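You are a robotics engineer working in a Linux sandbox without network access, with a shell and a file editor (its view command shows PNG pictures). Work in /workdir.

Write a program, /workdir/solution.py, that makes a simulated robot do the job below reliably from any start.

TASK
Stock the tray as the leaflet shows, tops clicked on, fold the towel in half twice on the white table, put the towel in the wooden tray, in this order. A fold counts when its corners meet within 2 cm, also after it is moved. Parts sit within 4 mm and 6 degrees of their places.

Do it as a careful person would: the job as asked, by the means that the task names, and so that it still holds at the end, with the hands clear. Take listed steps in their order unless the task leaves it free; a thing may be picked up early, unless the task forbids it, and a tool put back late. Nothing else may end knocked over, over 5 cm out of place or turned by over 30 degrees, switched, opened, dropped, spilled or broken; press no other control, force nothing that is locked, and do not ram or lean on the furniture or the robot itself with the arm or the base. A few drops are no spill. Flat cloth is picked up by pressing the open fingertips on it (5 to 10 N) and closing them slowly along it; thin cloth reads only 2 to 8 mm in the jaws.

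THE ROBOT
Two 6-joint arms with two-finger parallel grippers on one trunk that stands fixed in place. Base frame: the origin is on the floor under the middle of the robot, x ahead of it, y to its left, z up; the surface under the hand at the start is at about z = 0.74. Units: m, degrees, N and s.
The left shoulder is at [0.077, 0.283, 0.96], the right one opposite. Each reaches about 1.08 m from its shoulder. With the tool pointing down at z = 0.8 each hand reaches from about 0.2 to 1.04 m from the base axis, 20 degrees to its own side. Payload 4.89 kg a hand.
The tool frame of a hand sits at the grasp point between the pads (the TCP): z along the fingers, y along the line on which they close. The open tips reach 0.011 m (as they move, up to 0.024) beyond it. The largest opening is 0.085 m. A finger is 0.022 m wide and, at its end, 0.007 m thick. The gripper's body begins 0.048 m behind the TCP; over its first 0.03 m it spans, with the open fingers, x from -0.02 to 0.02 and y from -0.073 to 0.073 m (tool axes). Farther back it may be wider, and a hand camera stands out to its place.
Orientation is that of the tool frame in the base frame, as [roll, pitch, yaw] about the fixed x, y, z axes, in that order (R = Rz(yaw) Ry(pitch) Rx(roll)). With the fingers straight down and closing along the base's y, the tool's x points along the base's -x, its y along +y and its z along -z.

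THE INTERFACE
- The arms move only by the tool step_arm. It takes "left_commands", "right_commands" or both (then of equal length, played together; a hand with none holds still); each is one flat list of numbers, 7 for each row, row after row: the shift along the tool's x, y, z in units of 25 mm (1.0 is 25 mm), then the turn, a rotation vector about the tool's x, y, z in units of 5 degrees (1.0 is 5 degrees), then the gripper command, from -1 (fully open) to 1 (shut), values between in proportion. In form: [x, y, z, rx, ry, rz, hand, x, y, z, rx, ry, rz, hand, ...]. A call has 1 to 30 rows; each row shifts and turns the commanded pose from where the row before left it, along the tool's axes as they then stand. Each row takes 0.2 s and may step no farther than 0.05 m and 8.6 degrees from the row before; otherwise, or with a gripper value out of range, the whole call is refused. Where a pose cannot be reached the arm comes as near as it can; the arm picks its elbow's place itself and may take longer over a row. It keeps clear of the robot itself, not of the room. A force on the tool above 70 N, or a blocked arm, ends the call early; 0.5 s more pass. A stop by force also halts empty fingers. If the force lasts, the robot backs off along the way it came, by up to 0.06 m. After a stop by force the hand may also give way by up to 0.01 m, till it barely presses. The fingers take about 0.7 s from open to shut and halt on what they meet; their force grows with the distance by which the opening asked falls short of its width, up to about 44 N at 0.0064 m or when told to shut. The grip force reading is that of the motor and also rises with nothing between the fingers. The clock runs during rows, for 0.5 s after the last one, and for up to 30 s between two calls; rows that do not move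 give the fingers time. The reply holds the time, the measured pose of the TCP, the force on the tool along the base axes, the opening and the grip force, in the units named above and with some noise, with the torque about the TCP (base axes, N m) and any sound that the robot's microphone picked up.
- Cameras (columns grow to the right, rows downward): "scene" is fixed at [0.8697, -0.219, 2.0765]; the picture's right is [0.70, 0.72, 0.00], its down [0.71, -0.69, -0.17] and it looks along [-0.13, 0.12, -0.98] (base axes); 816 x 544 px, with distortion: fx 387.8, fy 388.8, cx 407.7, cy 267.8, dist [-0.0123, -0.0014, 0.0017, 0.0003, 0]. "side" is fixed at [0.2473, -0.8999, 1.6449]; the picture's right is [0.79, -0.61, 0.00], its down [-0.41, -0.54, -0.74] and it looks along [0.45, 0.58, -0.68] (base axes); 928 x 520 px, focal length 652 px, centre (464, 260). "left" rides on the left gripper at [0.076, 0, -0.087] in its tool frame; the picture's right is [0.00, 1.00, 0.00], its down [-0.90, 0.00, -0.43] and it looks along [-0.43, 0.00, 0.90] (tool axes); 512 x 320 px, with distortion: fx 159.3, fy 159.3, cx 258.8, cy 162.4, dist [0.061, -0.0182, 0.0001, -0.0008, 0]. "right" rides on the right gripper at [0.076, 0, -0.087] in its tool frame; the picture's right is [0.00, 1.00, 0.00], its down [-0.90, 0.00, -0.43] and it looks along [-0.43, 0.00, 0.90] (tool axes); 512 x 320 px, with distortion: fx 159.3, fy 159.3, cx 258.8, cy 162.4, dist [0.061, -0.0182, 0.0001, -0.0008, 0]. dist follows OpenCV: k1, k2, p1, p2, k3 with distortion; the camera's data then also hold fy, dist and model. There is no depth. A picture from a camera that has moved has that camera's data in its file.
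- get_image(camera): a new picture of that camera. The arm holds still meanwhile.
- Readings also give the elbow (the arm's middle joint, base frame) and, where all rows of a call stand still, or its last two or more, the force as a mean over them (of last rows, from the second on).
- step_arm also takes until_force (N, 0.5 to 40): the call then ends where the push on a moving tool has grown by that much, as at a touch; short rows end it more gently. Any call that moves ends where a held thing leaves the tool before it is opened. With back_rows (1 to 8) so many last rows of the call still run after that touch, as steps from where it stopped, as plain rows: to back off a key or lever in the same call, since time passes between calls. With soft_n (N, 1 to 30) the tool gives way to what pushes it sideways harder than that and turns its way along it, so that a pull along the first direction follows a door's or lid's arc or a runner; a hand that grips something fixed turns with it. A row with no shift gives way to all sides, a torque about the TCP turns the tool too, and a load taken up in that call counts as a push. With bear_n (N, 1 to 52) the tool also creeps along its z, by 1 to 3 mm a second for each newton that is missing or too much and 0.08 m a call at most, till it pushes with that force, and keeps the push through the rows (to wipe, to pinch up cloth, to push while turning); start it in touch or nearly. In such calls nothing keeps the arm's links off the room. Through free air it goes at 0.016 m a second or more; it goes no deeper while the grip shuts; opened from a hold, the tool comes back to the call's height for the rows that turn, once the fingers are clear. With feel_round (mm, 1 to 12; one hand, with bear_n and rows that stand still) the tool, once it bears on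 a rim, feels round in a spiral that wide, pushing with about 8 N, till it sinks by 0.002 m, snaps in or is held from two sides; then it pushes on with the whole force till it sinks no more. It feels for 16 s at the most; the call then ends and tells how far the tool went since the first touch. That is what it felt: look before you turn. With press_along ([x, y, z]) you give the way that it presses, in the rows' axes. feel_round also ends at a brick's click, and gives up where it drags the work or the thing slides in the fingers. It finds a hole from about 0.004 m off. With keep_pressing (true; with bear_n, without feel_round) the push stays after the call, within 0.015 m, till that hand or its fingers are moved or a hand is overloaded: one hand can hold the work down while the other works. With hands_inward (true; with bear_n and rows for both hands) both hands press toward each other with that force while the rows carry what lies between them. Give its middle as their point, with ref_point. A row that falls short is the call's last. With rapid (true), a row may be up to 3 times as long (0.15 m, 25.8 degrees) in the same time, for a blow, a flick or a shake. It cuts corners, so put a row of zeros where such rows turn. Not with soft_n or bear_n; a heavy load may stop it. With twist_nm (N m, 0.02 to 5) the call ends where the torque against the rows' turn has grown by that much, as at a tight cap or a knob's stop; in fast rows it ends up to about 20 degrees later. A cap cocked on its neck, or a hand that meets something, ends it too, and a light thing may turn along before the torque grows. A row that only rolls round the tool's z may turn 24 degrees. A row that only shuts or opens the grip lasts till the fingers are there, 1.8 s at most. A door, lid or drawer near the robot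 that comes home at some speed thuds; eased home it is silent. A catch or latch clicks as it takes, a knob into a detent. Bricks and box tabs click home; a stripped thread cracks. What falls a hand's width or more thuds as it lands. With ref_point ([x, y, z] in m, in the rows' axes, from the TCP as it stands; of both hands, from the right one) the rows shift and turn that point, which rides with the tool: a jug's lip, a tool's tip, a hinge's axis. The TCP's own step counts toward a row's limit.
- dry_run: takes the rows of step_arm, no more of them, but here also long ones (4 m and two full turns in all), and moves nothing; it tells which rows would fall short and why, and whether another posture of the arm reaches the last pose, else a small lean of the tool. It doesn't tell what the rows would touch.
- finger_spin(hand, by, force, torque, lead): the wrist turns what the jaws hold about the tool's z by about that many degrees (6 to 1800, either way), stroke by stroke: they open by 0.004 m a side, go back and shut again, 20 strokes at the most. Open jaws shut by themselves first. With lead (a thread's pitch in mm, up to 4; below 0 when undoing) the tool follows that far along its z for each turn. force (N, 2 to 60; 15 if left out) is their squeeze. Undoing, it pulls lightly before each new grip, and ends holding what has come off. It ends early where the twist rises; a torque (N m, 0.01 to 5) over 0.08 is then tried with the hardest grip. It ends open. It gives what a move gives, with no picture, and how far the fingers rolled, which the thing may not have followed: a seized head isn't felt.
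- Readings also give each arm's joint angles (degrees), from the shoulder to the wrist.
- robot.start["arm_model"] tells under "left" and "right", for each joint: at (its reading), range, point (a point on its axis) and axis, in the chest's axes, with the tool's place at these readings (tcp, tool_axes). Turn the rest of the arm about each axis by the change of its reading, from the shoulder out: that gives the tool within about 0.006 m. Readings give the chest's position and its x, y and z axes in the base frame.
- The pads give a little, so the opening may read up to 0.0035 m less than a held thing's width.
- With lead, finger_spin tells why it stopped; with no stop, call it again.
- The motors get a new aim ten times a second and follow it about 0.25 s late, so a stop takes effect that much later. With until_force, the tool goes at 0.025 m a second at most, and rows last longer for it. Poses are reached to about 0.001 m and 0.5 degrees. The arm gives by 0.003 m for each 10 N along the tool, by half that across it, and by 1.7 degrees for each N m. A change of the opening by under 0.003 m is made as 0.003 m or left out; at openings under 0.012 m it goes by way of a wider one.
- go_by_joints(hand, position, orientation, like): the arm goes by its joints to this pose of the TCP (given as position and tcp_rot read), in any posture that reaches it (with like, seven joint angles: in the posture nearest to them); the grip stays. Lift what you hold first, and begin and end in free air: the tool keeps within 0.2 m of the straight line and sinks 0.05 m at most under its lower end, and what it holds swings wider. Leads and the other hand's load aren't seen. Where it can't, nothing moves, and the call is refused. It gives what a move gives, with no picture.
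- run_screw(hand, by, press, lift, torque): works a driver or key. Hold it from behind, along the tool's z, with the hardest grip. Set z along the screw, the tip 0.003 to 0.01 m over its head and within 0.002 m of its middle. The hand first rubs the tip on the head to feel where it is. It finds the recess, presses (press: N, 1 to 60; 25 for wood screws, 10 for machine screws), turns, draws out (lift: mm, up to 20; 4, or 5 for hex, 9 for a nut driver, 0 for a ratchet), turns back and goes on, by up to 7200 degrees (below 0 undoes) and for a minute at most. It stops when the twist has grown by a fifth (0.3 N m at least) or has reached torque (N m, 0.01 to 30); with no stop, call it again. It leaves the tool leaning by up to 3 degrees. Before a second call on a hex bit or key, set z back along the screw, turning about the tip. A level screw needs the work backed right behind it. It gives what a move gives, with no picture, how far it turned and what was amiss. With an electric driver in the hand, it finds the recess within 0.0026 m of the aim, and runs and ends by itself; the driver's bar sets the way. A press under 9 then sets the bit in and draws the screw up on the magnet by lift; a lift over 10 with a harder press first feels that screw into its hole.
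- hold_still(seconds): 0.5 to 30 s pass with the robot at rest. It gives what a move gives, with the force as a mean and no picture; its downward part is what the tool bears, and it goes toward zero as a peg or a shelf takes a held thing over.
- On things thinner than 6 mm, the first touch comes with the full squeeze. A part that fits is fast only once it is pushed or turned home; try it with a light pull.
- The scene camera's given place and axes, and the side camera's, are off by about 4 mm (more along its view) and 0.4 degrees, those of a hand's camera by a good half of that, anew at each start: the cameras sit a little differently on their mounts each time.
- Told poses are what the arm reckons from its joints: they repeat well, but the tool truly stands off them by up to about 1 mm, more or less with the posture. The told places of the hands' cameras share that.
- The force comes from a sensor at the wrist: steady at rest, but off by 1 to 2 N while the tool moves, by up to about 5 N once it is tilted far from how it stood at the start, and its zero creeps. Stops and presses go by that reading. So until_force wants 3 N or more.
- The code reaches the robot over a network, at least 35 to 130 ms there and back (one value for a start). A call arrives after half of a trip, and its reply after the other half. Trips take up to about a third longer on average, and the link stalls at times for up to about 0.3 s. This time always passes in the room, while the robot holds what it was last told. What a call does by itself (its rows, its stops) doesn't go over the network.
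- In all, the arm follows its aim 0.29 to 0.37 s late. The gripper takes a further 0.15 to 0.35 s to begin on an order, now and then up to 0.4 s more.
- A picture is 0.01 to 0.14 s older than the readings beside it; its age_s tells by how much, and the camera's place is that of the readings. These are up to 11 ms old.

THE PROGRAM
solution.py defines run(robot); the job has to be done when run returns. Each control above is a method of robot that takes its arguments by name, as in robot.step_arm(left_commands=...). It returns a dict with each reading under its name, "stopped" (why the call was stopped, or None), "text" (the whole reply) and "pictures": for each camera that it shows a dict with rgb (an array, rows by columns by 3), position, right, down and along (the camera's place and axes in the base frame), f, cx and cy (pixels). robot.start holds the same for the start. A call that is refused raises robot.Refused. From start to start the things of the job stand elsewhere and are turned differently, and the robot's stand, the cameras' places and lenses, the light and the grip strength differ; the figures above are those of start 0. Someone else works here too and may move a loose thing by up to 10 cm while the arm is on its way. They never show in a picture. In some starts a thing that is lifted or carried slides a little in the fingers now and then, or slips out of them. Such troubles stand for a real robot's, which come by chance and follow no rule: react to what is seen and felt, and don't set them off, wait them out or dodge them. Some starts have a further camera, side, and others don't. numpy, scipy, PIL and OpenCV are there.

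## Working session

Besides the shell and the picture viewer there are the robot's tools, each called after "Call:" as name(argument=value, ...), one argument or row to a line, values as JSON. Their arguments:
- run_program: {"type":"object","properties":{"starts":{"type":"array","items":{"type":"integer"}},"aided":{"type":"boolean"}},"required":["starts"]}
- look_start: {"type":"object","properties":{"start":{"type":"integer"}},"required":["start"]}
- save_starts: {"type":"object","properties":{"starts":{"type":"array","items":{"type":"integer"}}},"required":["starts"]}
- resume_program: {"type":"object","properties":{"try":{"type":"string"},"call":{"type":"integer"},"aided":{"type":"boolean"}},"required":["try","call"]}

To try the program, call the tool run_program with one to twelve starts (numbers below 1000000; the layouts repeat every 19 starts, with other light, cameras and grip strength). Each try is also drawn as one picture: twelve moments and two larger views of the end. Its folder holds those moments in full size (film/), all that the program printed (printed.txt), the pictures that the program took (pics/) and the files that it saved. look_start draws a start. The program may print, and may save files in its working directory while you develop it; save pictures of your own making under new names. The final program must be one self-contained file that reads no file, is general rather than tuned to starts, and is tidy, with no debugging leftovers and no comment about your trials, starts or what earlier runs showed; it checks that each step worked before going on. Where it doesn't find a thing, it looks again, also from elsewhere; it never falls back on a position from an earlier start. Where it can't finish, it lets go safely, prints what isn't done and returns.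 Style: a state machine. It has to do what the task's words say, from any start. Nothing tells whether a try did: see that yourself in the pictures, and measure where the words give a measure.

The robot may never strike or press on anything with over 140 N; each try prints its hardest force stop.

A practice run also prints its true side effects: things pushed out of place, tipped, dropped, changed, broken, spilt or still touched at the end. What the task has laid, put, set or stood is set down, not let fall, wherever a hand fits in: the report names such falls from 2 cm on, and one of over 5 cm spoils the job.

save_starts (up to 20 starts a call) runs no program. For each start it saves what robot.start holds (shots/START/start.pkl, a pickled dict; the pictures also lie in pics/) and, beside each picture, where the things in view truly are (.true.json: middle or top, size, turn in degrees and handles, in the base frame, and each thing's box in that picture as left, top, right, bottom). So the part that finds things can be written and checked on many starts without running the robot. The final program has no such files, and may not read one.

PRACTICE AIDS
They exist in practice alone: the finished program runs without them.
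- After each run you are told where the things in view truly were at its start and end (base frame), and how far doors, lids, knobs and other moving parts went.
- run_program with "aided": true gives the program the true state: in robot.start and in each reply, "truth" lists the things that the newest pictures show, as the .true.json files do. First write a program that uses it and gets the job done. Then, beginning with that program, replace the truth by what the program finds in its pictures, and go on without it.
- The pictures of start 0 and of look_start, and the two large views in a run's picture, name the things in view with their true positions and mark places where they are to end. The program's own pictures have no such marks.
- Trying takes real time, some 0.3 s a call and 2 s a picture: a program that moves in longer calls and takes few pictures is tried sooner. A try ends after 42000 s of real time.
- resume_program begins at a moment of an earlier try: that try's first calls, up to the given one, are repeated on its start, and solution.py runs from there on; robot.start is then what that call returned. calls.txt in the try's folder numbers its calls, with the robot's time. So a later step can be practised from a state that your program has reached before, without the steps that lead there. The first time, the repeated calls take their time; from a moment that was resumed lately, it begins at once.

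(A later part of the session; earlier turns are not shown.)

```bash
cd /workdir && cat dev/src/b_vision.py dev/src/c_parts.py
```

```text
# ---------------------------------------------------------------- pictures

def sample(image, pixels):
    """Bilinear samples of an image at pixels (..., 2); zero outside."""
    flat = np.reshape(pixels, (-1, 2)).astype(np.float32)
    values = cv2.remap(image, np.resize(flat, (len(flat) // 512 + 1, 512, 2)), None, cv2.INTER_LINEAR)
    return values.reshape(-1, *image.shape[2:])[:len(flat)].reshape(np.shape(pixels)[:-1] + image.shape[2:])


def slopes(rgb):
    smooth = cv2.GaussianBlur(np.float32(rgb @ [0.3, 0.4, 0.3]), (0, 0), 0.6)
    return np.dstack([cv2.Sobel(smooth, cv2.CV_32F, *d, scale=1 / 8) for d in ((1, 0), (0, 1))])


def table_white(rgb):
    """The colour of the lit table: that of the picture's bright, nearly grey pixels."""
    pixels = rgb[::3, ::3].reshape(-1, 3)
    grey = pixels[np.ptp(pixels, axis=1) <= 0.22 * pixels.max(axis=1)]
    level = grey.min(axis=1)
    return np.median(grey[level >= np.percentile(level, 75)], axis=0) + 1 if len(grey) else np.full(3, 200.0)


def tints(colours):
    """How much each colour, given as a share of the table's white, looks like each material."""
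    r, g, b = np.moveaxis(colours, -1, 0)
    top = colours.max(axis=-1) + 0.03
    hue = (g - b) / (np.maximum(r - b, 0) + 0.02)
    return {"wood": ramp((r - b) / top, 0.2, 0.35) * ramp(hue, 0.2, 0.33) * ramp(hue, 0.95, 0.8),
            "towel": ramp((r - g) / top, 0.08, 0.18) * ramp(hue, 0.36, 0.24),
            "oil": ramp((g - b) / top, 0.15, 0.35) * ramp(hue, 0.8, 1.0),
            "vinegar": ramp((r - g) / top, 0.2, 0.35) * ramp(hue, 0.25, 0.1),
            "black": ramp(top, 0.5, 0.3) * ramp(np.ptp(colours, axis=-1), 0.17, 0.09)}


class View:
    """A picture with its camera. mount: the camera's shift (m) and turn (rad) from where it is told to be."""

    def __init__(self, picture, mount):
        self.rgb = picture["rgb"].astype(np.float32)
        self.told = np.array(picture["position"]), np.array([picture[k] for k in ("right", "down", "along")])
        self.focal = np.array([picture["f"], picture.get("fy", picture["f"])])
        self.middle = np.array([picture["cx"], picture["cy"]])
        self.dist = np.zeros(5) if picture.get("dist") is None else np.array(picture["dist"], float)
        self.free = np.ones(self.rgb.shape[:2], np.float32)
        self.slopes, self.white = slopes(self.rgb), table_white(self.rgb)
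        self.remount(mount)

    def remount(self, mount):
        position, axes = self.told
        self.position = position + mount[:3] @ axes
        self.axes = Rotation.from_rotvec(mount[3:]).as_matrix() @ axes

    def project(self, points):
        c = (points - self.position) @ self.axes.T
        x, y = (np.clip(c[..., k] / np.maximum(c[..., 2], 1e-3), -2, 2) for k in (0, 1))
        k1, k2, p1, p2, k3 = self.dist
        r2 = np.minimum(x * x + y * y, 4.0)
        bulge = 1 + r2 * (k1 + r2 * (k2 + r2 * k3))
        bent = x * bulge + 2 * p1 * x * y + p2 * (r2 + 2 * x * x), y * bulge + 2 * p2 * x * y + p1 * (r2 + 2 * y * y)
        return np.stack(bent, -1) * self.focal + self.middle

    def rays(self, pixels):
        flat = (np.reshape(pixels, (-1, 1, 2)) - self.middle) / self.focal
        xy = cv2.undistortPoints(flat, np.eye(3), self.dist)[:, 0]
        return unit(np.c_[xy, np.ones(len(xy))] @ self.axes).reshape(*np.shape(pixels)[:-1], 3)

    def sees(self, points):
        return sample(self.free, self.project(points)) > 0.9

    def hide(self, spheres):
        """Marks what these spheres cover as unseen."""
        for *centre, radius in spheres:
            sight = centre - self.position
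            if sight @ self.axes[2] > radius:
                rim = centre + radius * circle(14) @ frame(sight).T
                cv2.fillConvexPoly(self.free, np.round(self.project(rim)).astype(np.int32), 0.0)

    def normals(self, points, tangents):
        pixels = self.project(points)
        return pixels, unit(self.project(points + 1e-4 * tangents) - pixels)[..., ::-1] * [1, -1]

    def agreement(self, outline, shifts):
        """How well an outline, moved by each shift, runs along the picture's edges (up to 1).

        An outline is its points, its tangents and the side on which it is lighter (zeros if that is not known)."""
        points, tangents, lighter = outline
        pixels, n = self.normals(points, tangents)
        sign = np.sign(((self.project(points + 1e-4 * lighter) - pixels) * n).sum(1)) * lighter.any(axis=1)
        pixels = self.project(points + shifts[:, None])
        free, g = sample(self.free, pixels), sample(self.slopes, pixels)
        across, along = g[..., 0] * n[:, 0] + g[..., 1] * n[:, 1], g[..., 0] * n[:, 1] - g[..., 1] * n[:, 0]
        power = across ** 2 + along ** 2
        score = np.where(sign, sign * across / (np.sqrt(power) + 6), 0.6 * (across ** 2 - along ** 2) / (power + 6))
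        weight = np.where(sign, 2 / max(np.count_nonzero(sign), 12), 1 / max(np.sum(sign == 0), 30))
        return (score * free) @ weight / np.maximum(free @ weight, 0.7 * weight.sum() + 1e-9)

    def nearest_edges(self, pixels, normals, reach):
        """Where, along each normal, the clearest edge lies, and how far it is to be trusted."""
        steps = np.arange(-reach - 1, reach + 1.01, 0.5)
        line = pixels[:, None] + normals[:, None] * steps[:, None]
        values = sample(self.rgb, line)
        values = (values[:, :-2] + 2 * values[:, 1:-1] + values[:, 2:]) / 4
        slope, offsets = np.linalg.norm(values[:, 2:] - values[:, :-2], axis=-1), steps[2:-2]
        k = np.clip(np.argmax(slope * np.exp(-0.5 * (offsets / reach) ** 2), axis=1), 1, len(offsets) - 2)
        a, b, c = (slope[np.arange(len(k)), k + j] for j in (-1, 0, 1))
        peak = offsets[k] + 0.5 * np.clip(0.5 * (c - a) / np.maximum(2 * b - a - c, 1e-3), -1, 1)
        return pixels + normals * peak[:, None], b / (b + 15) * (sample(self.free, line).min(axis=1) > 0.99)


def fit_outline(views, outline, start, spread, reaches=(4, 2.5, 2), mounted=False):
    """Fits parameters so that outline(parameters, view) lies on edges; returns them and the share that does.

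    With mounted, the last six parameters are the mount of the views' camera."""
    def placed(x, view):
        if mounted:
            view.remount(x[-6:])
        return outline(x, view)

    def misses(u):
        return np.concatenate([t * ((v.project(placed(start + u * spread, v)[0]) - q) * n).sum(1) for v, n, q, t in marks] + [0.3 * u])

    u = np.zeros(len(start))
    for reach in reaches:
        marks = []
        for view in views:
            pixels, normals = view.normals(*placed(start + u * spread, view)[:2])
            marks.append((view, normals, *view.nearest_edges(pixels, normals, reach)))
        u = least_squares(misses, u, loss="cauchy", f_scale=0.15 * reach, max_nfev=8).x
    trust = np.concatenate([mark[3] for mark in marks])
    return start + u * spread, trust[np.abs(misses(u)[:len(trust)]) < 0.6 * trust].sum() / (trust.sum() + 1)


def mean_under(image, mask):
    return cv2.filter2D(np.float32(image), -1, np.float32(mask / mask.sum()))


class Chart:
    """A level grid over a part of the room; rows run along x, columns along y."""

    def __init__(self, low, high, step):
        self.low, self.step = np.array(low[:2], float), step
        self.xy = np.stack(np.meshgrid(*[np.arange(a, b, step) for a, b in zip(self.low, high)], indexing="ij"), -1)

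    def points(self, z):
        return np.dstack([self.xy, np.full(self.xy.shape[:2], z)])

    def draw(self, view, z):
        """The view's colours, as shares of white, as they would lie at height z, and where it sees them."""
        pixels = view.project(self.points(z))
        return sample(view.rgb, pixels) / view.white, sample(view.free, pixels)

    def read(self, image, points):
        return sample(np.float32(image), (np.asarray(points)[..., 1::-1] - self.low[::-1]) / self.step)

    def kernel(self, reach):
        a = np.arange(-round(reach / self.step), round(reach / self.step) + 1) * self.step
        return np.stack(np.meshgrid(a, a, indexing="ij"), -1)

    def disc(self, radius):
        return np.uint8(np.linalg.norm(self.kernel(radius), axis=-1) <= radius)

    def around(self, image, outer, inner=-1.0):
        """The mean of the image over a disc or ring about each cell."""
        r = np.linalg.norm(self.kernel(outer), axis=-1)
        return mean_under(image, (r <= outer) & (r > inner))

    def near(self, point, radius):
        return np.linalg.norm(self.xy - point[:2], axis=-1) < radius

    def peaks(self, score, count=1, gap=0.0):
        score, found = score.copy(), []
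        for _ in range(count):
            k = np.unravel_index(score.argmax(), score.shape)
            found.append((score[k], self.xy[k]))
            score[self.near(self.xy[k], gap)] = -np.inf
        return found


# ---------------------------------------------------------------- the table and what stands fast on it

def rectangle(size, count):
    """Points along a rectangle about the origin, their tangents and the outward normals."""
    normals = np.repeat([heading(a) for a in (0, 90, 180, 270)], count, axis=0)
    tangents = np.cross(UP, normals)
    return (normals + tangents * np.tile(np.linspace(-0.92, 0.92, count), 4)[:, None]) * np.r_[size / 2, 0], tangents, normals


def joined(*outlines):
    return tuple(np.vstack(column) for column in zip(*outlines))


def table_outline(centre):
    """The table's edges, but for the one at the wall."""
    points, tangents, normals = rectangle(TABLE, 50)
    return points[50:] + at(centre, TABLE_Z), tangents[50:], -normals[50:]


def tray_outline(tray, view, wells=range(4)):
    """The silhouette of a tray at x, y, yaw and the rims of these wells."""
    R, out = turn(UP, tray[2]), circle(24)
    points, tangents, normals = rectangle(TRAY, 20)
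    points[:, 2] = np.where((((view.told[0] - at(tray, 0)) @ R - points) * normals).sum(1) > 0, TABLE_Z, TRAY_TOP)
    rims = [(WELLS[k] + 0.0217 * out + TRAY_TOP * UP, np.cross(UP, out), out) for k in wells]
    points, tangents, normals = (column @ R.T for column in joined((points, tangents, normals), *rims))
    return points + at(tray, 0), tangents, normals


def find_table(view):
    shifts = Chart((0.45, -0.4), (1.2, 0.3), 0.005).points(0).reshape(-1, 3)
    scores = np.concatenate([view.agreement(table_outline((0, 0)), part) for part in np.array_split(shifts, 10)])
    return scores.max(), shifts[scores.argmax(), :2]


def find_block(view, table, size, yaws):
    """How clearly a wooden block of this size is seen on the table, and its x, y and yaw."""
    chart = Chart(table - TABLE / 2, table + TABLE / 2, 0.004)
    colours, seen = chart.draw(view, 0.758)
    wood, found = tints(colours)["wood"] * seen, []
    for yaw in yaws:
        edge = (np.abs(chart.kernel(0.75 * max(size) + 0.02) @ turn(UP, yaw)[:2, :2]) - size / 2).max(axis=-1)
        score, xy = chart.peaks(mean_under(wood, (edge < 0) & (edge > -0.02)) - mean_under(wood, (edge > 0.004) & (edge < 0.02)))[0]
        found.append((score, np.r_[xy, yaw]))
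    return max(found, key=lambda f: f[0])


def find_leaflet(view, table):
    """How clearly the leaflet is seen, and its x, y and yaw, from the three brown trays drawn on it."""
    colours = view.rgb / view.white
    brown = np.float32(tints(colours)["wood"] * ramp(colours.mean(2), 0.6, 0.45))
    shifts = Chart(table + [-0.05, -0.5], table + [0.3, 0.35], 0.006).points(0).reshape(-1, 1, 3)
    drawings = np.array([[0.72, 0.29, 0.2, 0.15], [0.13, -0.64, 0.28, 0.17], [-0.6, -0.57, 0.25, 0.34]])

    def level(yaw, size):
        u, v = (drawings[:, :2] + size * circle(10)[:, None, :2] * drawings[:, 2:]).reshape(-1, 2).T
        face = np.c_[-0.0215 + 0.0735 * v, 0.21 * u, 0.8725 + 0.1325 * v]
        return sample(brown, view.project(face @ turn(UP, yaw).T + shifts)).mean(1)

    scores = {yaw: level(yaw, 0.75) - level(yaw, 1.4) for yaw in range(-30, 31, 3)}
    yaw = max(scores, key=lambda a: scores[a].max())
    return scores[yaw].max(), np.r_[shifts[scores[yaw].argmax(), 0, :2], yaw]


# ---------------------------------------------------------------- the parts

DARK, PLAIN, SHINY, UNUSED = range(4)


class Shape:
    """A turned part, in mm. profile: rows of height, radius and the look from there on.
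    marks: circles on it, as x, y, height, radius and 1 if they are darker inside, -1 if lighter."""

    def __init__(self, profile, marks=()):
        self.z, self.r = np.array(profile, float).T[:2] / 1000
        self.looks, self.height = [row[2] for row in profile], self.z[-1]
        rims = [(0, 0, z, r, look == DARK, False) for z, r, look in profile if look != UNUSED]
        rows = []
        for x, y, z, r, sign, mark in rims + [(*m, True) for m in marks]:
            out = circle(int(4 + r) * (1 + mark))
            rows.append(np.c_[(out * r + [x, y, z]) / 1000, np.cross(UP, out), out * sign, np.full(len(out), mark)])
        self.circles = np.vstack(rows)

    def flanks(self, eye):
        """The silhouette lines seen from eye, and the streaks of light between them on metal."""
        rows = []
        for z0, z1, r0, r1, look in zip(self.z, self.z[1:], self.r, self.r[1:], self.looks):
            if z1 - z0 < 0.003 or look == UNUSED:
                continue
            count, slope = int((z1 - z0) / 0.004) + 1, (r1 - r0) / (z1 - z0)
            z = z0 + (z1 - z0) * (np.arange(count) + 0.5) / count
            r = r0 + slope * (z - z0)
            cosine = (r - slope * (z - eye[2])) / (np.hypot(*eye[:2]) + 1e-9)
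            for share in (-1, -0.45, -0.15, 0.15, 0.45, 1) if look == SHINY else (-1, 1):
                a = np.arctan2(eye[1], eye[0]) + share * np.arccos(np.clip(cosine, -1, 1))
                out = np.c_[np.cos(a), np.sin(a), 0 * a]
                row = np.c_[out[:, :2] * r[:, None], z, out * slope + UP, out * (look == DARK), np.full(count, abs(share) < 1)]
                rows.append(row[np.abs(cosine) < 1])
        return rows

    def outline(self, foot, axes, view):
        """The silhouette and the marks that the part shows to this view."""
        eye = (view.position - foot) @ axes
        rows = np.vstack([self.circles] + self.flanks(eye))
        steps = np.arange(-0.081, 0.082, 0.002)
        way = rows[:, None, :3] + unit(eye - rows[:, :3])[:, None] * steps[:, None]
        inside = np.hypot(way[..., 0], way[..., 1]) < np.interp(way[..., 2], self.z, self.r, 0, 0) - 0.0003
        rows = rows[~(inside & ((steps > 0) | (rows[:, 9:] == 0))).any(axis=1)]
        return foot + rows[:, :3] @ axes.T, rows[:, 3:6] @ axes.T, rows[:, 6:9] @ axes.T


@dataclass
class Kind:
    shape: Shape
    count: int
    widest: float       # the height at which it shows best from above
    tips: float         # the height of the fingertips when it is taken standing
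    width: float        # what the jaws then read
    sure: float         # the agreement from which on it counts as seen


CRUET = Shape([(0, 20, UNUSED), (54, 20, DARK), (63, 19.7, DARK), (73, 18, DARK), (85, 10.5, DARK), (102, 10.5, DARK)],
              [(0, 0, 102, 7.2, 1)])
SALT = Shape([(0, 20, PLAIN), (51, 20, PLAIN), (51.1, 16.8, PLAIN), (60, 16.8, PLAIN)], [(0, 0, 60, 13.6, 1), (0, 0, 60, 17, -1)])
PEPPER = Shape([(0, 20, UNUSED), (25, 20, DARK), (51, 20, DARK), (51.1, 16.8, DARK), (60, 16.8, DARK)])
TOP = Shape([(0, 21, PLAIN), (12, 21, PLAIN), (17, 15.5, PLAIN)], [(x, y, 17, 1.5, 1) for x, y, _ in 8.2 * circle(6)])
POURER = Shape([(0, 6.8, DARK), (12, 7, DARK), (12.1, 11.5, SHINY), (21, 11, PLAIN), (21.1, 4, SHINY), (52, 2.2, PLAIN)],
               [(0, 0, 12, 7, 1)])
KINDS = {"oil": Kind(CRUET, 1, 0.068, 0.044, 0.04, 0.4), "vinegar": Kind(CRUET, 1, 0.068, 0.044, 0.04, 0.4),
         "pepper": Kind(PEPPER, 1, 0.048, 0.03, 0.04, 0.5), "top": Kind(TOP, 2, 0.015, 0.003, 0.042, 0.35),
         "salt": Kind(SALT, 1, 0.06, 0.03, 0.04, 0.26), "pourer": Kind(POURER, 2, 0.012, 0.002, 0.022, 0.42)}


@dataclass(eq=False)
class Part:
    name: str
    foot: np.ndarray
    axes: np.ndarray
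    score: float = 0.0

    @property
    def kind(self):
        return KINDS[self.name]

    @property
    def upright(self):
        return self.axes[2, 2] > 0.9

    def point(self, along):
        return self.foot + along * self.axes[:, 2]

    def middle(self):
        return self.point(0.016 if self.name == "pourer" else self.kind.shape.height / 2)

    def moved(self, pose, to):
        """The part as it is once the hand that holds it has gone from one pose to another."""
        R = to[1] @ pose[1].T
        return Part(self.name, to[0] + R @ (self.foot - pose[0]), R @ self.axes)

    def slices(self):
        shape = self.kind.shape
        z = np.union1d(shape.z, np.arange(0, shape.height, 0.012))
        return np.c_[self.foot + z[:, None] * self.axes[:, 2], np.interp(z, shape.z, shape.r)]

    def posts(self):
        """Upright cylinders (x, y, radius, top) that hold the part."""
        x, y, z, r = self.slices().T
        return np.c_[x, y, r, z + r * np.hypot(*self.axes[:2, 2])]

    def spheres(self):
        """Small spheres on the part's skin."""
        rim = circle(6) @ self.axes.T
        return np.vstack([np.c_[s[:3] + max(s[3] - 0.004, 0) * rim, np.full(6, 0.004)] for s in self.slices()])


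def resting(name, xy, step=10):
    """The poses (foot, axes) in which such a part may rest with its telling end at xy."""
    if name == "pourer":
        lying = [turn(UP, yaw) @ turn([0, 1, 0], 94) for yaw in range(0, 360, step)]
        return [(at(xy, TABLE_Z + 0.0117) - 0.006 * axes[:, 2], axes) for axes in lying]
    return [(at(xy, TABLE_Z), turn(UP, yaw)) for yaw in (range(0, 60, 10) if name == "top" else [0])]


def best_pose(views, name, poses, shifts):
    """The part in the best of these poses, each tried at all shifts."""
    shape = KINDS[name].shape
    scores = np.array([np.mean([view.agreement(shape.outline(*pose, view), shifts) for view in views], 0) for pose in poses])
    i, k = np.unravel_index(scores.argmax(), scores.shape)
    return Part(name, poses[i][0] + shifts[k], poses[i][1], scores[i, k])


def fit_part(views, name, poses, reach):
    """The part that fits the views best within reach of these poses, slid and turned on the level."""
    part = best_pose(views, name, poses, square(reach, 0.0012))
    for reach, spread in ((0.0016, 7), (0.0006, 2.5)):
        pivot = part.point(0.007)
        turns = [turn(UP, a) for a in (np.linspace(-spread, spread, 5) if len(poses) > 1 else [0])]
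        part = best_pose(views, name, [(pivot + T @ (part.foot - pivot), T @ part.axes) for T in turns], square(reach, reach / 3))
    return part


def likeness(name, chart, view):
    """For each cell, how much it looks as if such a part were there, and whether the view sees it."""
    colours, seen = chart.draw(view, TABLE_Z + KINDS[name].widest)
    if name in ("salt", "top"):
        gy, gx = np.moveaxis(slopes(colours * 200), -1, 0)
        x, y = np.moveaxis(chart.kernel(0.024), -1, 0)
        band, a = (np.hypot(x, y) > 0.011) & (np.hypot(x, y) < (0.02 if name == "salt" else 0.023)), 2 * np.arctan2(y, x)
        score = sum(cv2.filter2D(np.float32(d / (gx ** 2 + gy ** 2 + 4)), -1, np.float32(k * band / band.sum()))
                    for d, k in ((gx ** 2 - gy ** 2, np.cos(a)), (2 * gx * gy, np.sin(a))))
        score *= chart.around(ramp(colours.min(axis=2), 0.3, 0.5), 0.016)
    else:
        tint = tints(colours)[name if name in ("oil", "vinegar") else "black"]
        radius = 0.0055 if name == "pourer" else 0.015
        score = chart.around(tint, radius) - chart.around(tint, radius + 0.016, radius + 0.007)
    return score, ramp(chart.around(seen, 0.025), 0.8, 1)


def blend(chart, views, measure):
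    """The mean of measure(view) -> (values, seen) over the views, the steep ones counting most."""
    total, weights = 0, 0.1
    for view in views:
        values, seen = measure(view)
        slant = np.linalg.norm(chart.xy - view.position[:2], axis=-1) / (view.position[2] - TABLE_Z)
        weight = seen * np.exp(-(slant / 0.9) ** 2)
        total, weights = total + weight * values, weights + weight
    return total / weights


def candidates(name, chart, views, allowed):
    """The likeliest places of such a part, each fitted to the two views that see it most steeply."""
    found = []
    likely = blend(chart, views, lambda view: likeness(name, chart, view))
    for level, xy in chart.peaks(np.where(allowed, likely, -1), KINDS[name].count + 3, 0.03):
        seeing = sorted((v for v in views if v.sees(at(xy, 0.77) + 0.02 * circle(6)).all()), key=lambda v: apart(v.position, xy))
        if seeing and level > 0.15:
            part = fit_part(seeing[:2], name, resting(name, xy, 20), 0.004 if name == "pourer" else 0.012)
            found.append((part.score + 0.6 * level, part))
    return [part for _, part in sorted(found, key=lambda f: -f[0])]


def towel_mask(chart, views, z):
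    """Where the checked cloth lies."""
    def checks(view):
        colours, seen = chart.draw(view, z)
        red = np.uint8(tints(colours)["towel"] > 0.5)
        return cv2.morphologyEx(red, cv2.MORPH_CLOSE, chart.disc(0.025)), ramp(chart.around(seen, 0.015), 0.8, 1)

    mask = cv2.morphologyEx(np.uint8(blend(chart, views, checks) > 0.45), cv2.MORPH_OPEN, chart.disc(0.008))
    count, labels, stats, _ = cv2.connectedComponentsWithStats(mask)
    return labels == 1 + stats[1:, cv2.CC_STAT_AREA].argmax() if count > 1 else mask > 0
```

```bash
cd /workdir && cat dev/src/d_room.py dev/src/e_worker.py
```

```text
# ---------------------------------------------------------------- keeping clear of things

PARKED = {"left": (np.array([0.36, 0.44, 1.15]), tool(10)), "right": (np.array([0.36, -0.5, 1.15]), tool(-20))}
STRAY = 0.1


def box_gap(points, place, size, top):
    d = np.abs((points - at(place, TABLE_Z)) @ turn(UP, place[2])) - [*size / 2, top - TABLE_Z]
    return np.linalg.norm(np.maximum(d, 0), axis=-1) + np.minimum(d.max(axis=-1), 0)


def post_gap(points, posts):
    """The distance of each point to the nearest upright cylinder (rows of x, y, radius, top)."""
    side = np.hypot(points[:, :1] - posts[:, 0], points[:, 1:2] - posts[:, 1]) - posts[:, 2]
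    over = points[:, 2:3] - posts[:, 3]
    gap = np.hypot(np.maximum(side, 0), np.maximum(over, 0)) + np.minimum(np.maximum(side, over), 0)
    return gap.min(axis=1, initial=1.0)


class Room:
    """What is known to stand where, and the poses and ways that keep clear of it."""

    def __init__(self, table, tray, holder, leaflet):
        self.table, self.tray, self.holder, self.leaflet = table, tray, holder, leaflet
        self.loose, self.placed, self.towel = [], {}, np.zeros((0, 4))

    def well(self, k, z=TRAY_FLOOR):
        return at(self.tray, z) + turn(UP, self.tray[2]) @ WELLS[k]

    def fixed_gap(self, points):
        """The distance of each point to the tray, the holder, the leaflet and the walls."""
        back, across, up = ((points - at(self.leaflet, TABLE_Z)) @ turn(UP, self.leaflet[2])).T
        sides = np.c_[0.485 * up - 0.875 * (back + 0.1), np.abs(across) - 0.215, up - 0.27]
        return np.min([box_gap(points, self.tray, TRAY, TRAY_TOP), box_gap(points, self.holder, HOLDER, TABLE_Z + 0.02),
                       np.linalg.norm(np.maximum(sides, 0), axis=1) + np.minimum(sides.max(axis=1), 0),
                       self.table[0] + 0.35 - points[:, 0], self.table[1] + 0.68 - points[:, 1]], axis=0)

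    def gap(self, spheres, target=None, towel=True, wary=0.0):
        """The least distance of these spheres to anything but the target. wary: how far loose parts may have strayed."""
        posts = [part.posts() + [0, 0, wary * (part in self.loose), 0] for part in self.loose + list(self.placed.values()) if part is not target]
        posts = np.vstack(posts + [self.towel[:len(self.towel) * towel]])
        gaps = np.minimum(self.fixed_gap(spheres[:, :3]), post_gap(spheres[:, :3], posts)) - spheres[:, 3]
        return min(gaps.min(), 10 * (spheres[:, 2] - spheres[:, 3] - TABLE_Z).min())

    def clearance(self, hand, poses, spheres, bend=16, **options):
        """The least gap of the arm and these spheres of its hand over the poses; below 0 if one is out of reach."""
        postures = [posture(hand, pose, bend) for pose in poses]
        if None in postures or np.abs(np.diff([roll for roll, _ in postures])).max(initial=0) > 90:
            return -1.0
        swept = np.vstack([np.vstack([arm_spheres(hand, pose), carried(spheres, pose)]) for pose in poses])
        return min(self.gap(swept, **options), between(swept, whole_arm(OTHER[hand], PARKED[OTHER[hand]])) - 0.05)

    def way(self, hand, start, goal, spheres):
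        """Poses that lead from start to goal as low as is safe."""
        half, tried = sweep([start, goal], 2)[0], []
        for z in min(start[0][2], goal[0][2]) + np.arange(0, 0.36, 0.02):
            a, b = (within(hand, (at(p, max(p[2], z)), R)) for p, R in (start, goal))
            for R in (half[1], turn(UP, 180) @ half[1]):
                way = [a, within(hand, ((a[0] + b[0]) / 2, R)), b]
                gap = self.clearance(hand, sweep(way, int(2 * length(way)) + 2), spheres, 6, wary=STRAY)
                if gap > 0.012:
                    return way + [goal]
                tried.append((gap, way + [goal]))
                if gap > -1:
                    break
        gap, way = max(tried, key=lambda t: t[0])
        if gap < -0.02:
            raise Trouble(f"no clear way for the {hand} hand")
        return way

    def lookout(self, hand, point, like, opening, distance=0.125):
        """A pose near the orientation like whose camera sees the point from as straight above as may be."""
        out, spheres, options = azimuth(hand, point), hand_spheres(opening), []
        for R in [like] + [turn(heading(out - 90), lean) @ tool(out + yaw) for lean in (0, 15, 30, 45) for yaw in range(-150, 151, 30)]:
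            for slant in (0, 12, 24, 36, 48):
                sight = turn(heading(out - 90), slant) @ -UP
                across, down, along = CAMERA_AXES @ R.T @ sight
                if abs(across) < 0.7 * along and -0.65 * along < down < -0.1 * along:
                    options += [(2 * slant + 0.2 * angle_between(R, like) + 400 * more, (point - (distance + more) * sight - R @ CAMERA, R))
                                for more in (0, 0.02, 0.04, 0.06, 0.08, 0.1, 0.14)]
        for _, pose in sorted(options, key=lambda o: o[0]):
            if self.clearance(hand, [pose], spheres, 22, wary=STRAY) > 0.014:
                return pose
        raise Trouble(f"no place for the {hand} hand to look from")

    def grasp(self, hand, part, options, opening):
        """Of the options (cost, pose), the one with the best mix of cost and room; None if none is safe."""
        spheres, scored = hand_spheres(opening), []
        for cost, pose in options:
            gap = self.clearance(hand, [pose, raised(pose, 0.1)], spheres, target=part, towel=False)
            body = carried(spheres[18:], pose)
            if gap > 0.002 and (post_gap(body[:, :3], part.posts()) - body[:, 3]).min() > 0.003:
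                cloth = (post_gap(carried(spheres, pose)[:, :3], self.towel) - spheres[:, 3]).min()
                scored.append((cost + 4000 * max(0.015 - gap, 0) + 1500 * max(0.01 - cloth, 0), pose))
        return min(scored, key=lambda s: s[0], default=(0, None))[1]


def pinching(point, tips, yaw, pitch, width):
    """The pose whose fingertips end at height tips, their lower corner at the point if they lean."""
    R = tool(yaw, pitch)
    corner = 0.008 * np.clip(pitch / 30, -1, 1)
    drop = abs((0.011 * np.sign(pitch) - corner) * np.sin(np.radians(pitch)))
    return at(point, tips + drop) - R @ [corner, 0, tip_reach(width)], R


# ---------------------------------------------------------------- looking, going, taking and setting down

ORIGIN = np.zeros(3), np.eye(3)


class Worker:
    def __init__(self, robot):
        self.rig, self.room = Rig(robot), None
        self.mount = {camera: np.zeros(6) for camera in ("left", "right", "scene", "side")}
        self.held, self.taken = dict.fromkeys(HANDS), {}

    def view(self, camera):
        view = View(self.rig.picture(camera), self.mount[camera])
        for hand in HANDS:
            pose, spheres = self.rig.pose(hand), hand_spheres(min(self.rig.width(hand), OPEN))
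            view.hide(carried(spheres[:-5] if hand == camera else spheres, pose) + [0, 0, 0, 0.002])
            if hand != camera:
                view.hide(arm_spheres(hand, pose) + [0, 0, 0, 0.008])
        return view

    def bulk(self, hand, opening=0.0):
        """The spheres of a hand and of what it holds, in tool axes."""
        spheres = hand_spheres(min(max(self.rig.width(hand), opening), OPEN))
        return spheres if self.held[hand] is None else np.vstack([spheres, self.held[hand].spheres()])

    def travel(self, opening=None, **goals):
        """Takes the named hands to their poses over whatever is in the way; an idle hand makes room first."""
        ways = {hand: self.room.way(hand, self.rig.pose(hand), goal, self.bulk(hand, opening or 0.0)) for hand, goal in goals.items()}
        for hand, way in ways.items():
            idle, there = OTHER[hand], whole_arm(OTHER[hand], self.rig.pose(OTHER[hand]))
            if idle not in goals and goals[hand] is not PARKED[hand] and effort(self.rig.pose(idle), PARKED[idle]) > 0.5 \
                    and min(between(whole_arm(hand, pose), there) for pose in sweep(way, 12)) < 0.1:
                self.travel(**{idle: PARKED[idle]})
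        openings = {}
        for hand in ways if opening else ():
            if opening > self.rig.opening[hand] and ways[hand][0][0][2] > self.rig.pose(hand)[0][2] + 0.01:
                self.rig.go(hand, ways[hand].pop(0))
            openings[hand] = opening
        stopped = self.rig.move(ways, 0.7 if any(self.held[hand] for hand in goals) else 1.0, openings, rest=1)
        if stopped or any(np.linalg.norm(self.rig.pose(hand)[0] - goal[0]) > 0.012 for hand, goal in goals.items()):
            raise Trouble(f"a hand did not get where it should ({stopped})")

    def safe(self, hand, p, R=None):
        """The pose at p, raised till it is well clear of everything."""
        for rise in np.arange(0, 0.2, 0.02):
            pose = leaning(hand, p + rise * UP, 0) if R is None else (p + rise * UP, R)
            if self.room.clearance(hand, [pose], hand_spheres(OPEN)) > 0.025:
                return pose
        return PARKED[hand]

    def examine(self, hand, part, like, opening=OPEN):
        """Looks at a part from close above and corrects its pose. Returns whether it is there."""
        for _ in range(3):
            self.travel(opening, **{hand: self.room.lookout(hand, part.point(0.012 if part.name == "pourer" else part.kind.widest), like, opening)})
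            view = self.view(hand)
            if part.name == "pourer":
                chart = Chart(part.point(0.006) - 0.045, part.point(0.006) + 0.045, 0.001)
                plug = chart.peaks(likeness("pourer", chart, view)[0] * chart.near(part.point(0.006), 0.025))[0][1]
                seen = fit_part([view], "pourer", resting("pourer", plug), 0.0024)
            else:
                seen = fit_part([view], part.name, [(at(foot, part.foot[2]), axes) for foot, axes in resting(part.name, part.foot)], 0.02)
            if seen.score < part.kind.sure:
                return False
            off = apart(seen.foot, part.foot)
            part.foot, part.axes, part.score = seen.foot, seen.axes, seen.score
            if off < 0.015:
                break
        return True

    def lower(self, hand, pose, beyond=0.004):
        """Goes down to a pose, slowly at the end, till something bears. Returns how far above the pose that was."""
        if not self.rig.go(hand, raised(pose, 0.004), pace=0.1, until_force=5):
            self.rig.go(hand, raised(pose, -beyond), pace=0.03, until_force=4)
        return self.rig.pose(hand)[0][2] - pose[0][2]

    def take(self, hand, part, pose, opening, width):
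        """Takes the part with the hand at this pose."""
        self.travel(opening, **{hand: raised(pose, part.posts()[:, 3].max() + 0.04 - pose[0][2])})
        if self.rig.go(hand, pose, pace=0.1, until_force=6, rest=1):
            self.rig.shift(hand, 0.05 * UP)
            raise Trouble(f"the fingers met something on the way to the {part.name}")
        self.rig.grip(hand, 0.0)
        if not width - 0.0055 < self.rig.width(hand) < width + 0.003:
            self.rig.grip(hand, opening)
            raise Trouble(f"the {part.name} is not in the jaws")
        held = part.moved(self.rig.pose(hand), self.rig.pose(hand)).moved(self.rig.pose(hand), ORIGIN)
        axis = held.axes[:, 2] * [1, 0, 1]
        self.held[hand] = Part(part.name, held.foot * [1, 0, 1], frame(axis) @ turn(UP, bearing(frame(axis).T @ held.axes[:, 0])))
        self.taken[hand] = self.rig.pose(hand)
        self.room.loose.remove(part)
        self.in_hand(hand)

    def let_go(self, hand, by=0.016):
        """Opens the hand a little and returns the part as it then stands."""
        part = self.held[hand].moved(ORIGIN, self.rig.pose(hand))
        self.rig.grip(hand, self.rig.width(hand) + by, rows=2)
        self.held[hand] = None
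        return part

    def in_hand(self, hand):
        """The held part, in tool axes, as the hand's camera sees it."""
        pose, view = self.rig.pose(hand), self.view(hand)
        part, across = self.held[hand].moved(ORIGIN, pose), pose[1][:, 1]
        for reach, spread in ((0.012, 12), (0.002, 3), (0.0007, 1)):
            turns = [turn(across, a) for a in np.linspace(-spread, spread, 7)]
            shifts = square(reach, reach / (10 if reach > 0.01 else 4)) @ pose[1][:, [0, 2, 1]].T
            part = best_pose([view], part.name, [(pose[0] + T @ (part.foot - pose[0]), T @ part.axes) for T in turns], shifts)
        seen = part.moved(pose, ORIGIN)
        seen.score = part.score
        return seen
```

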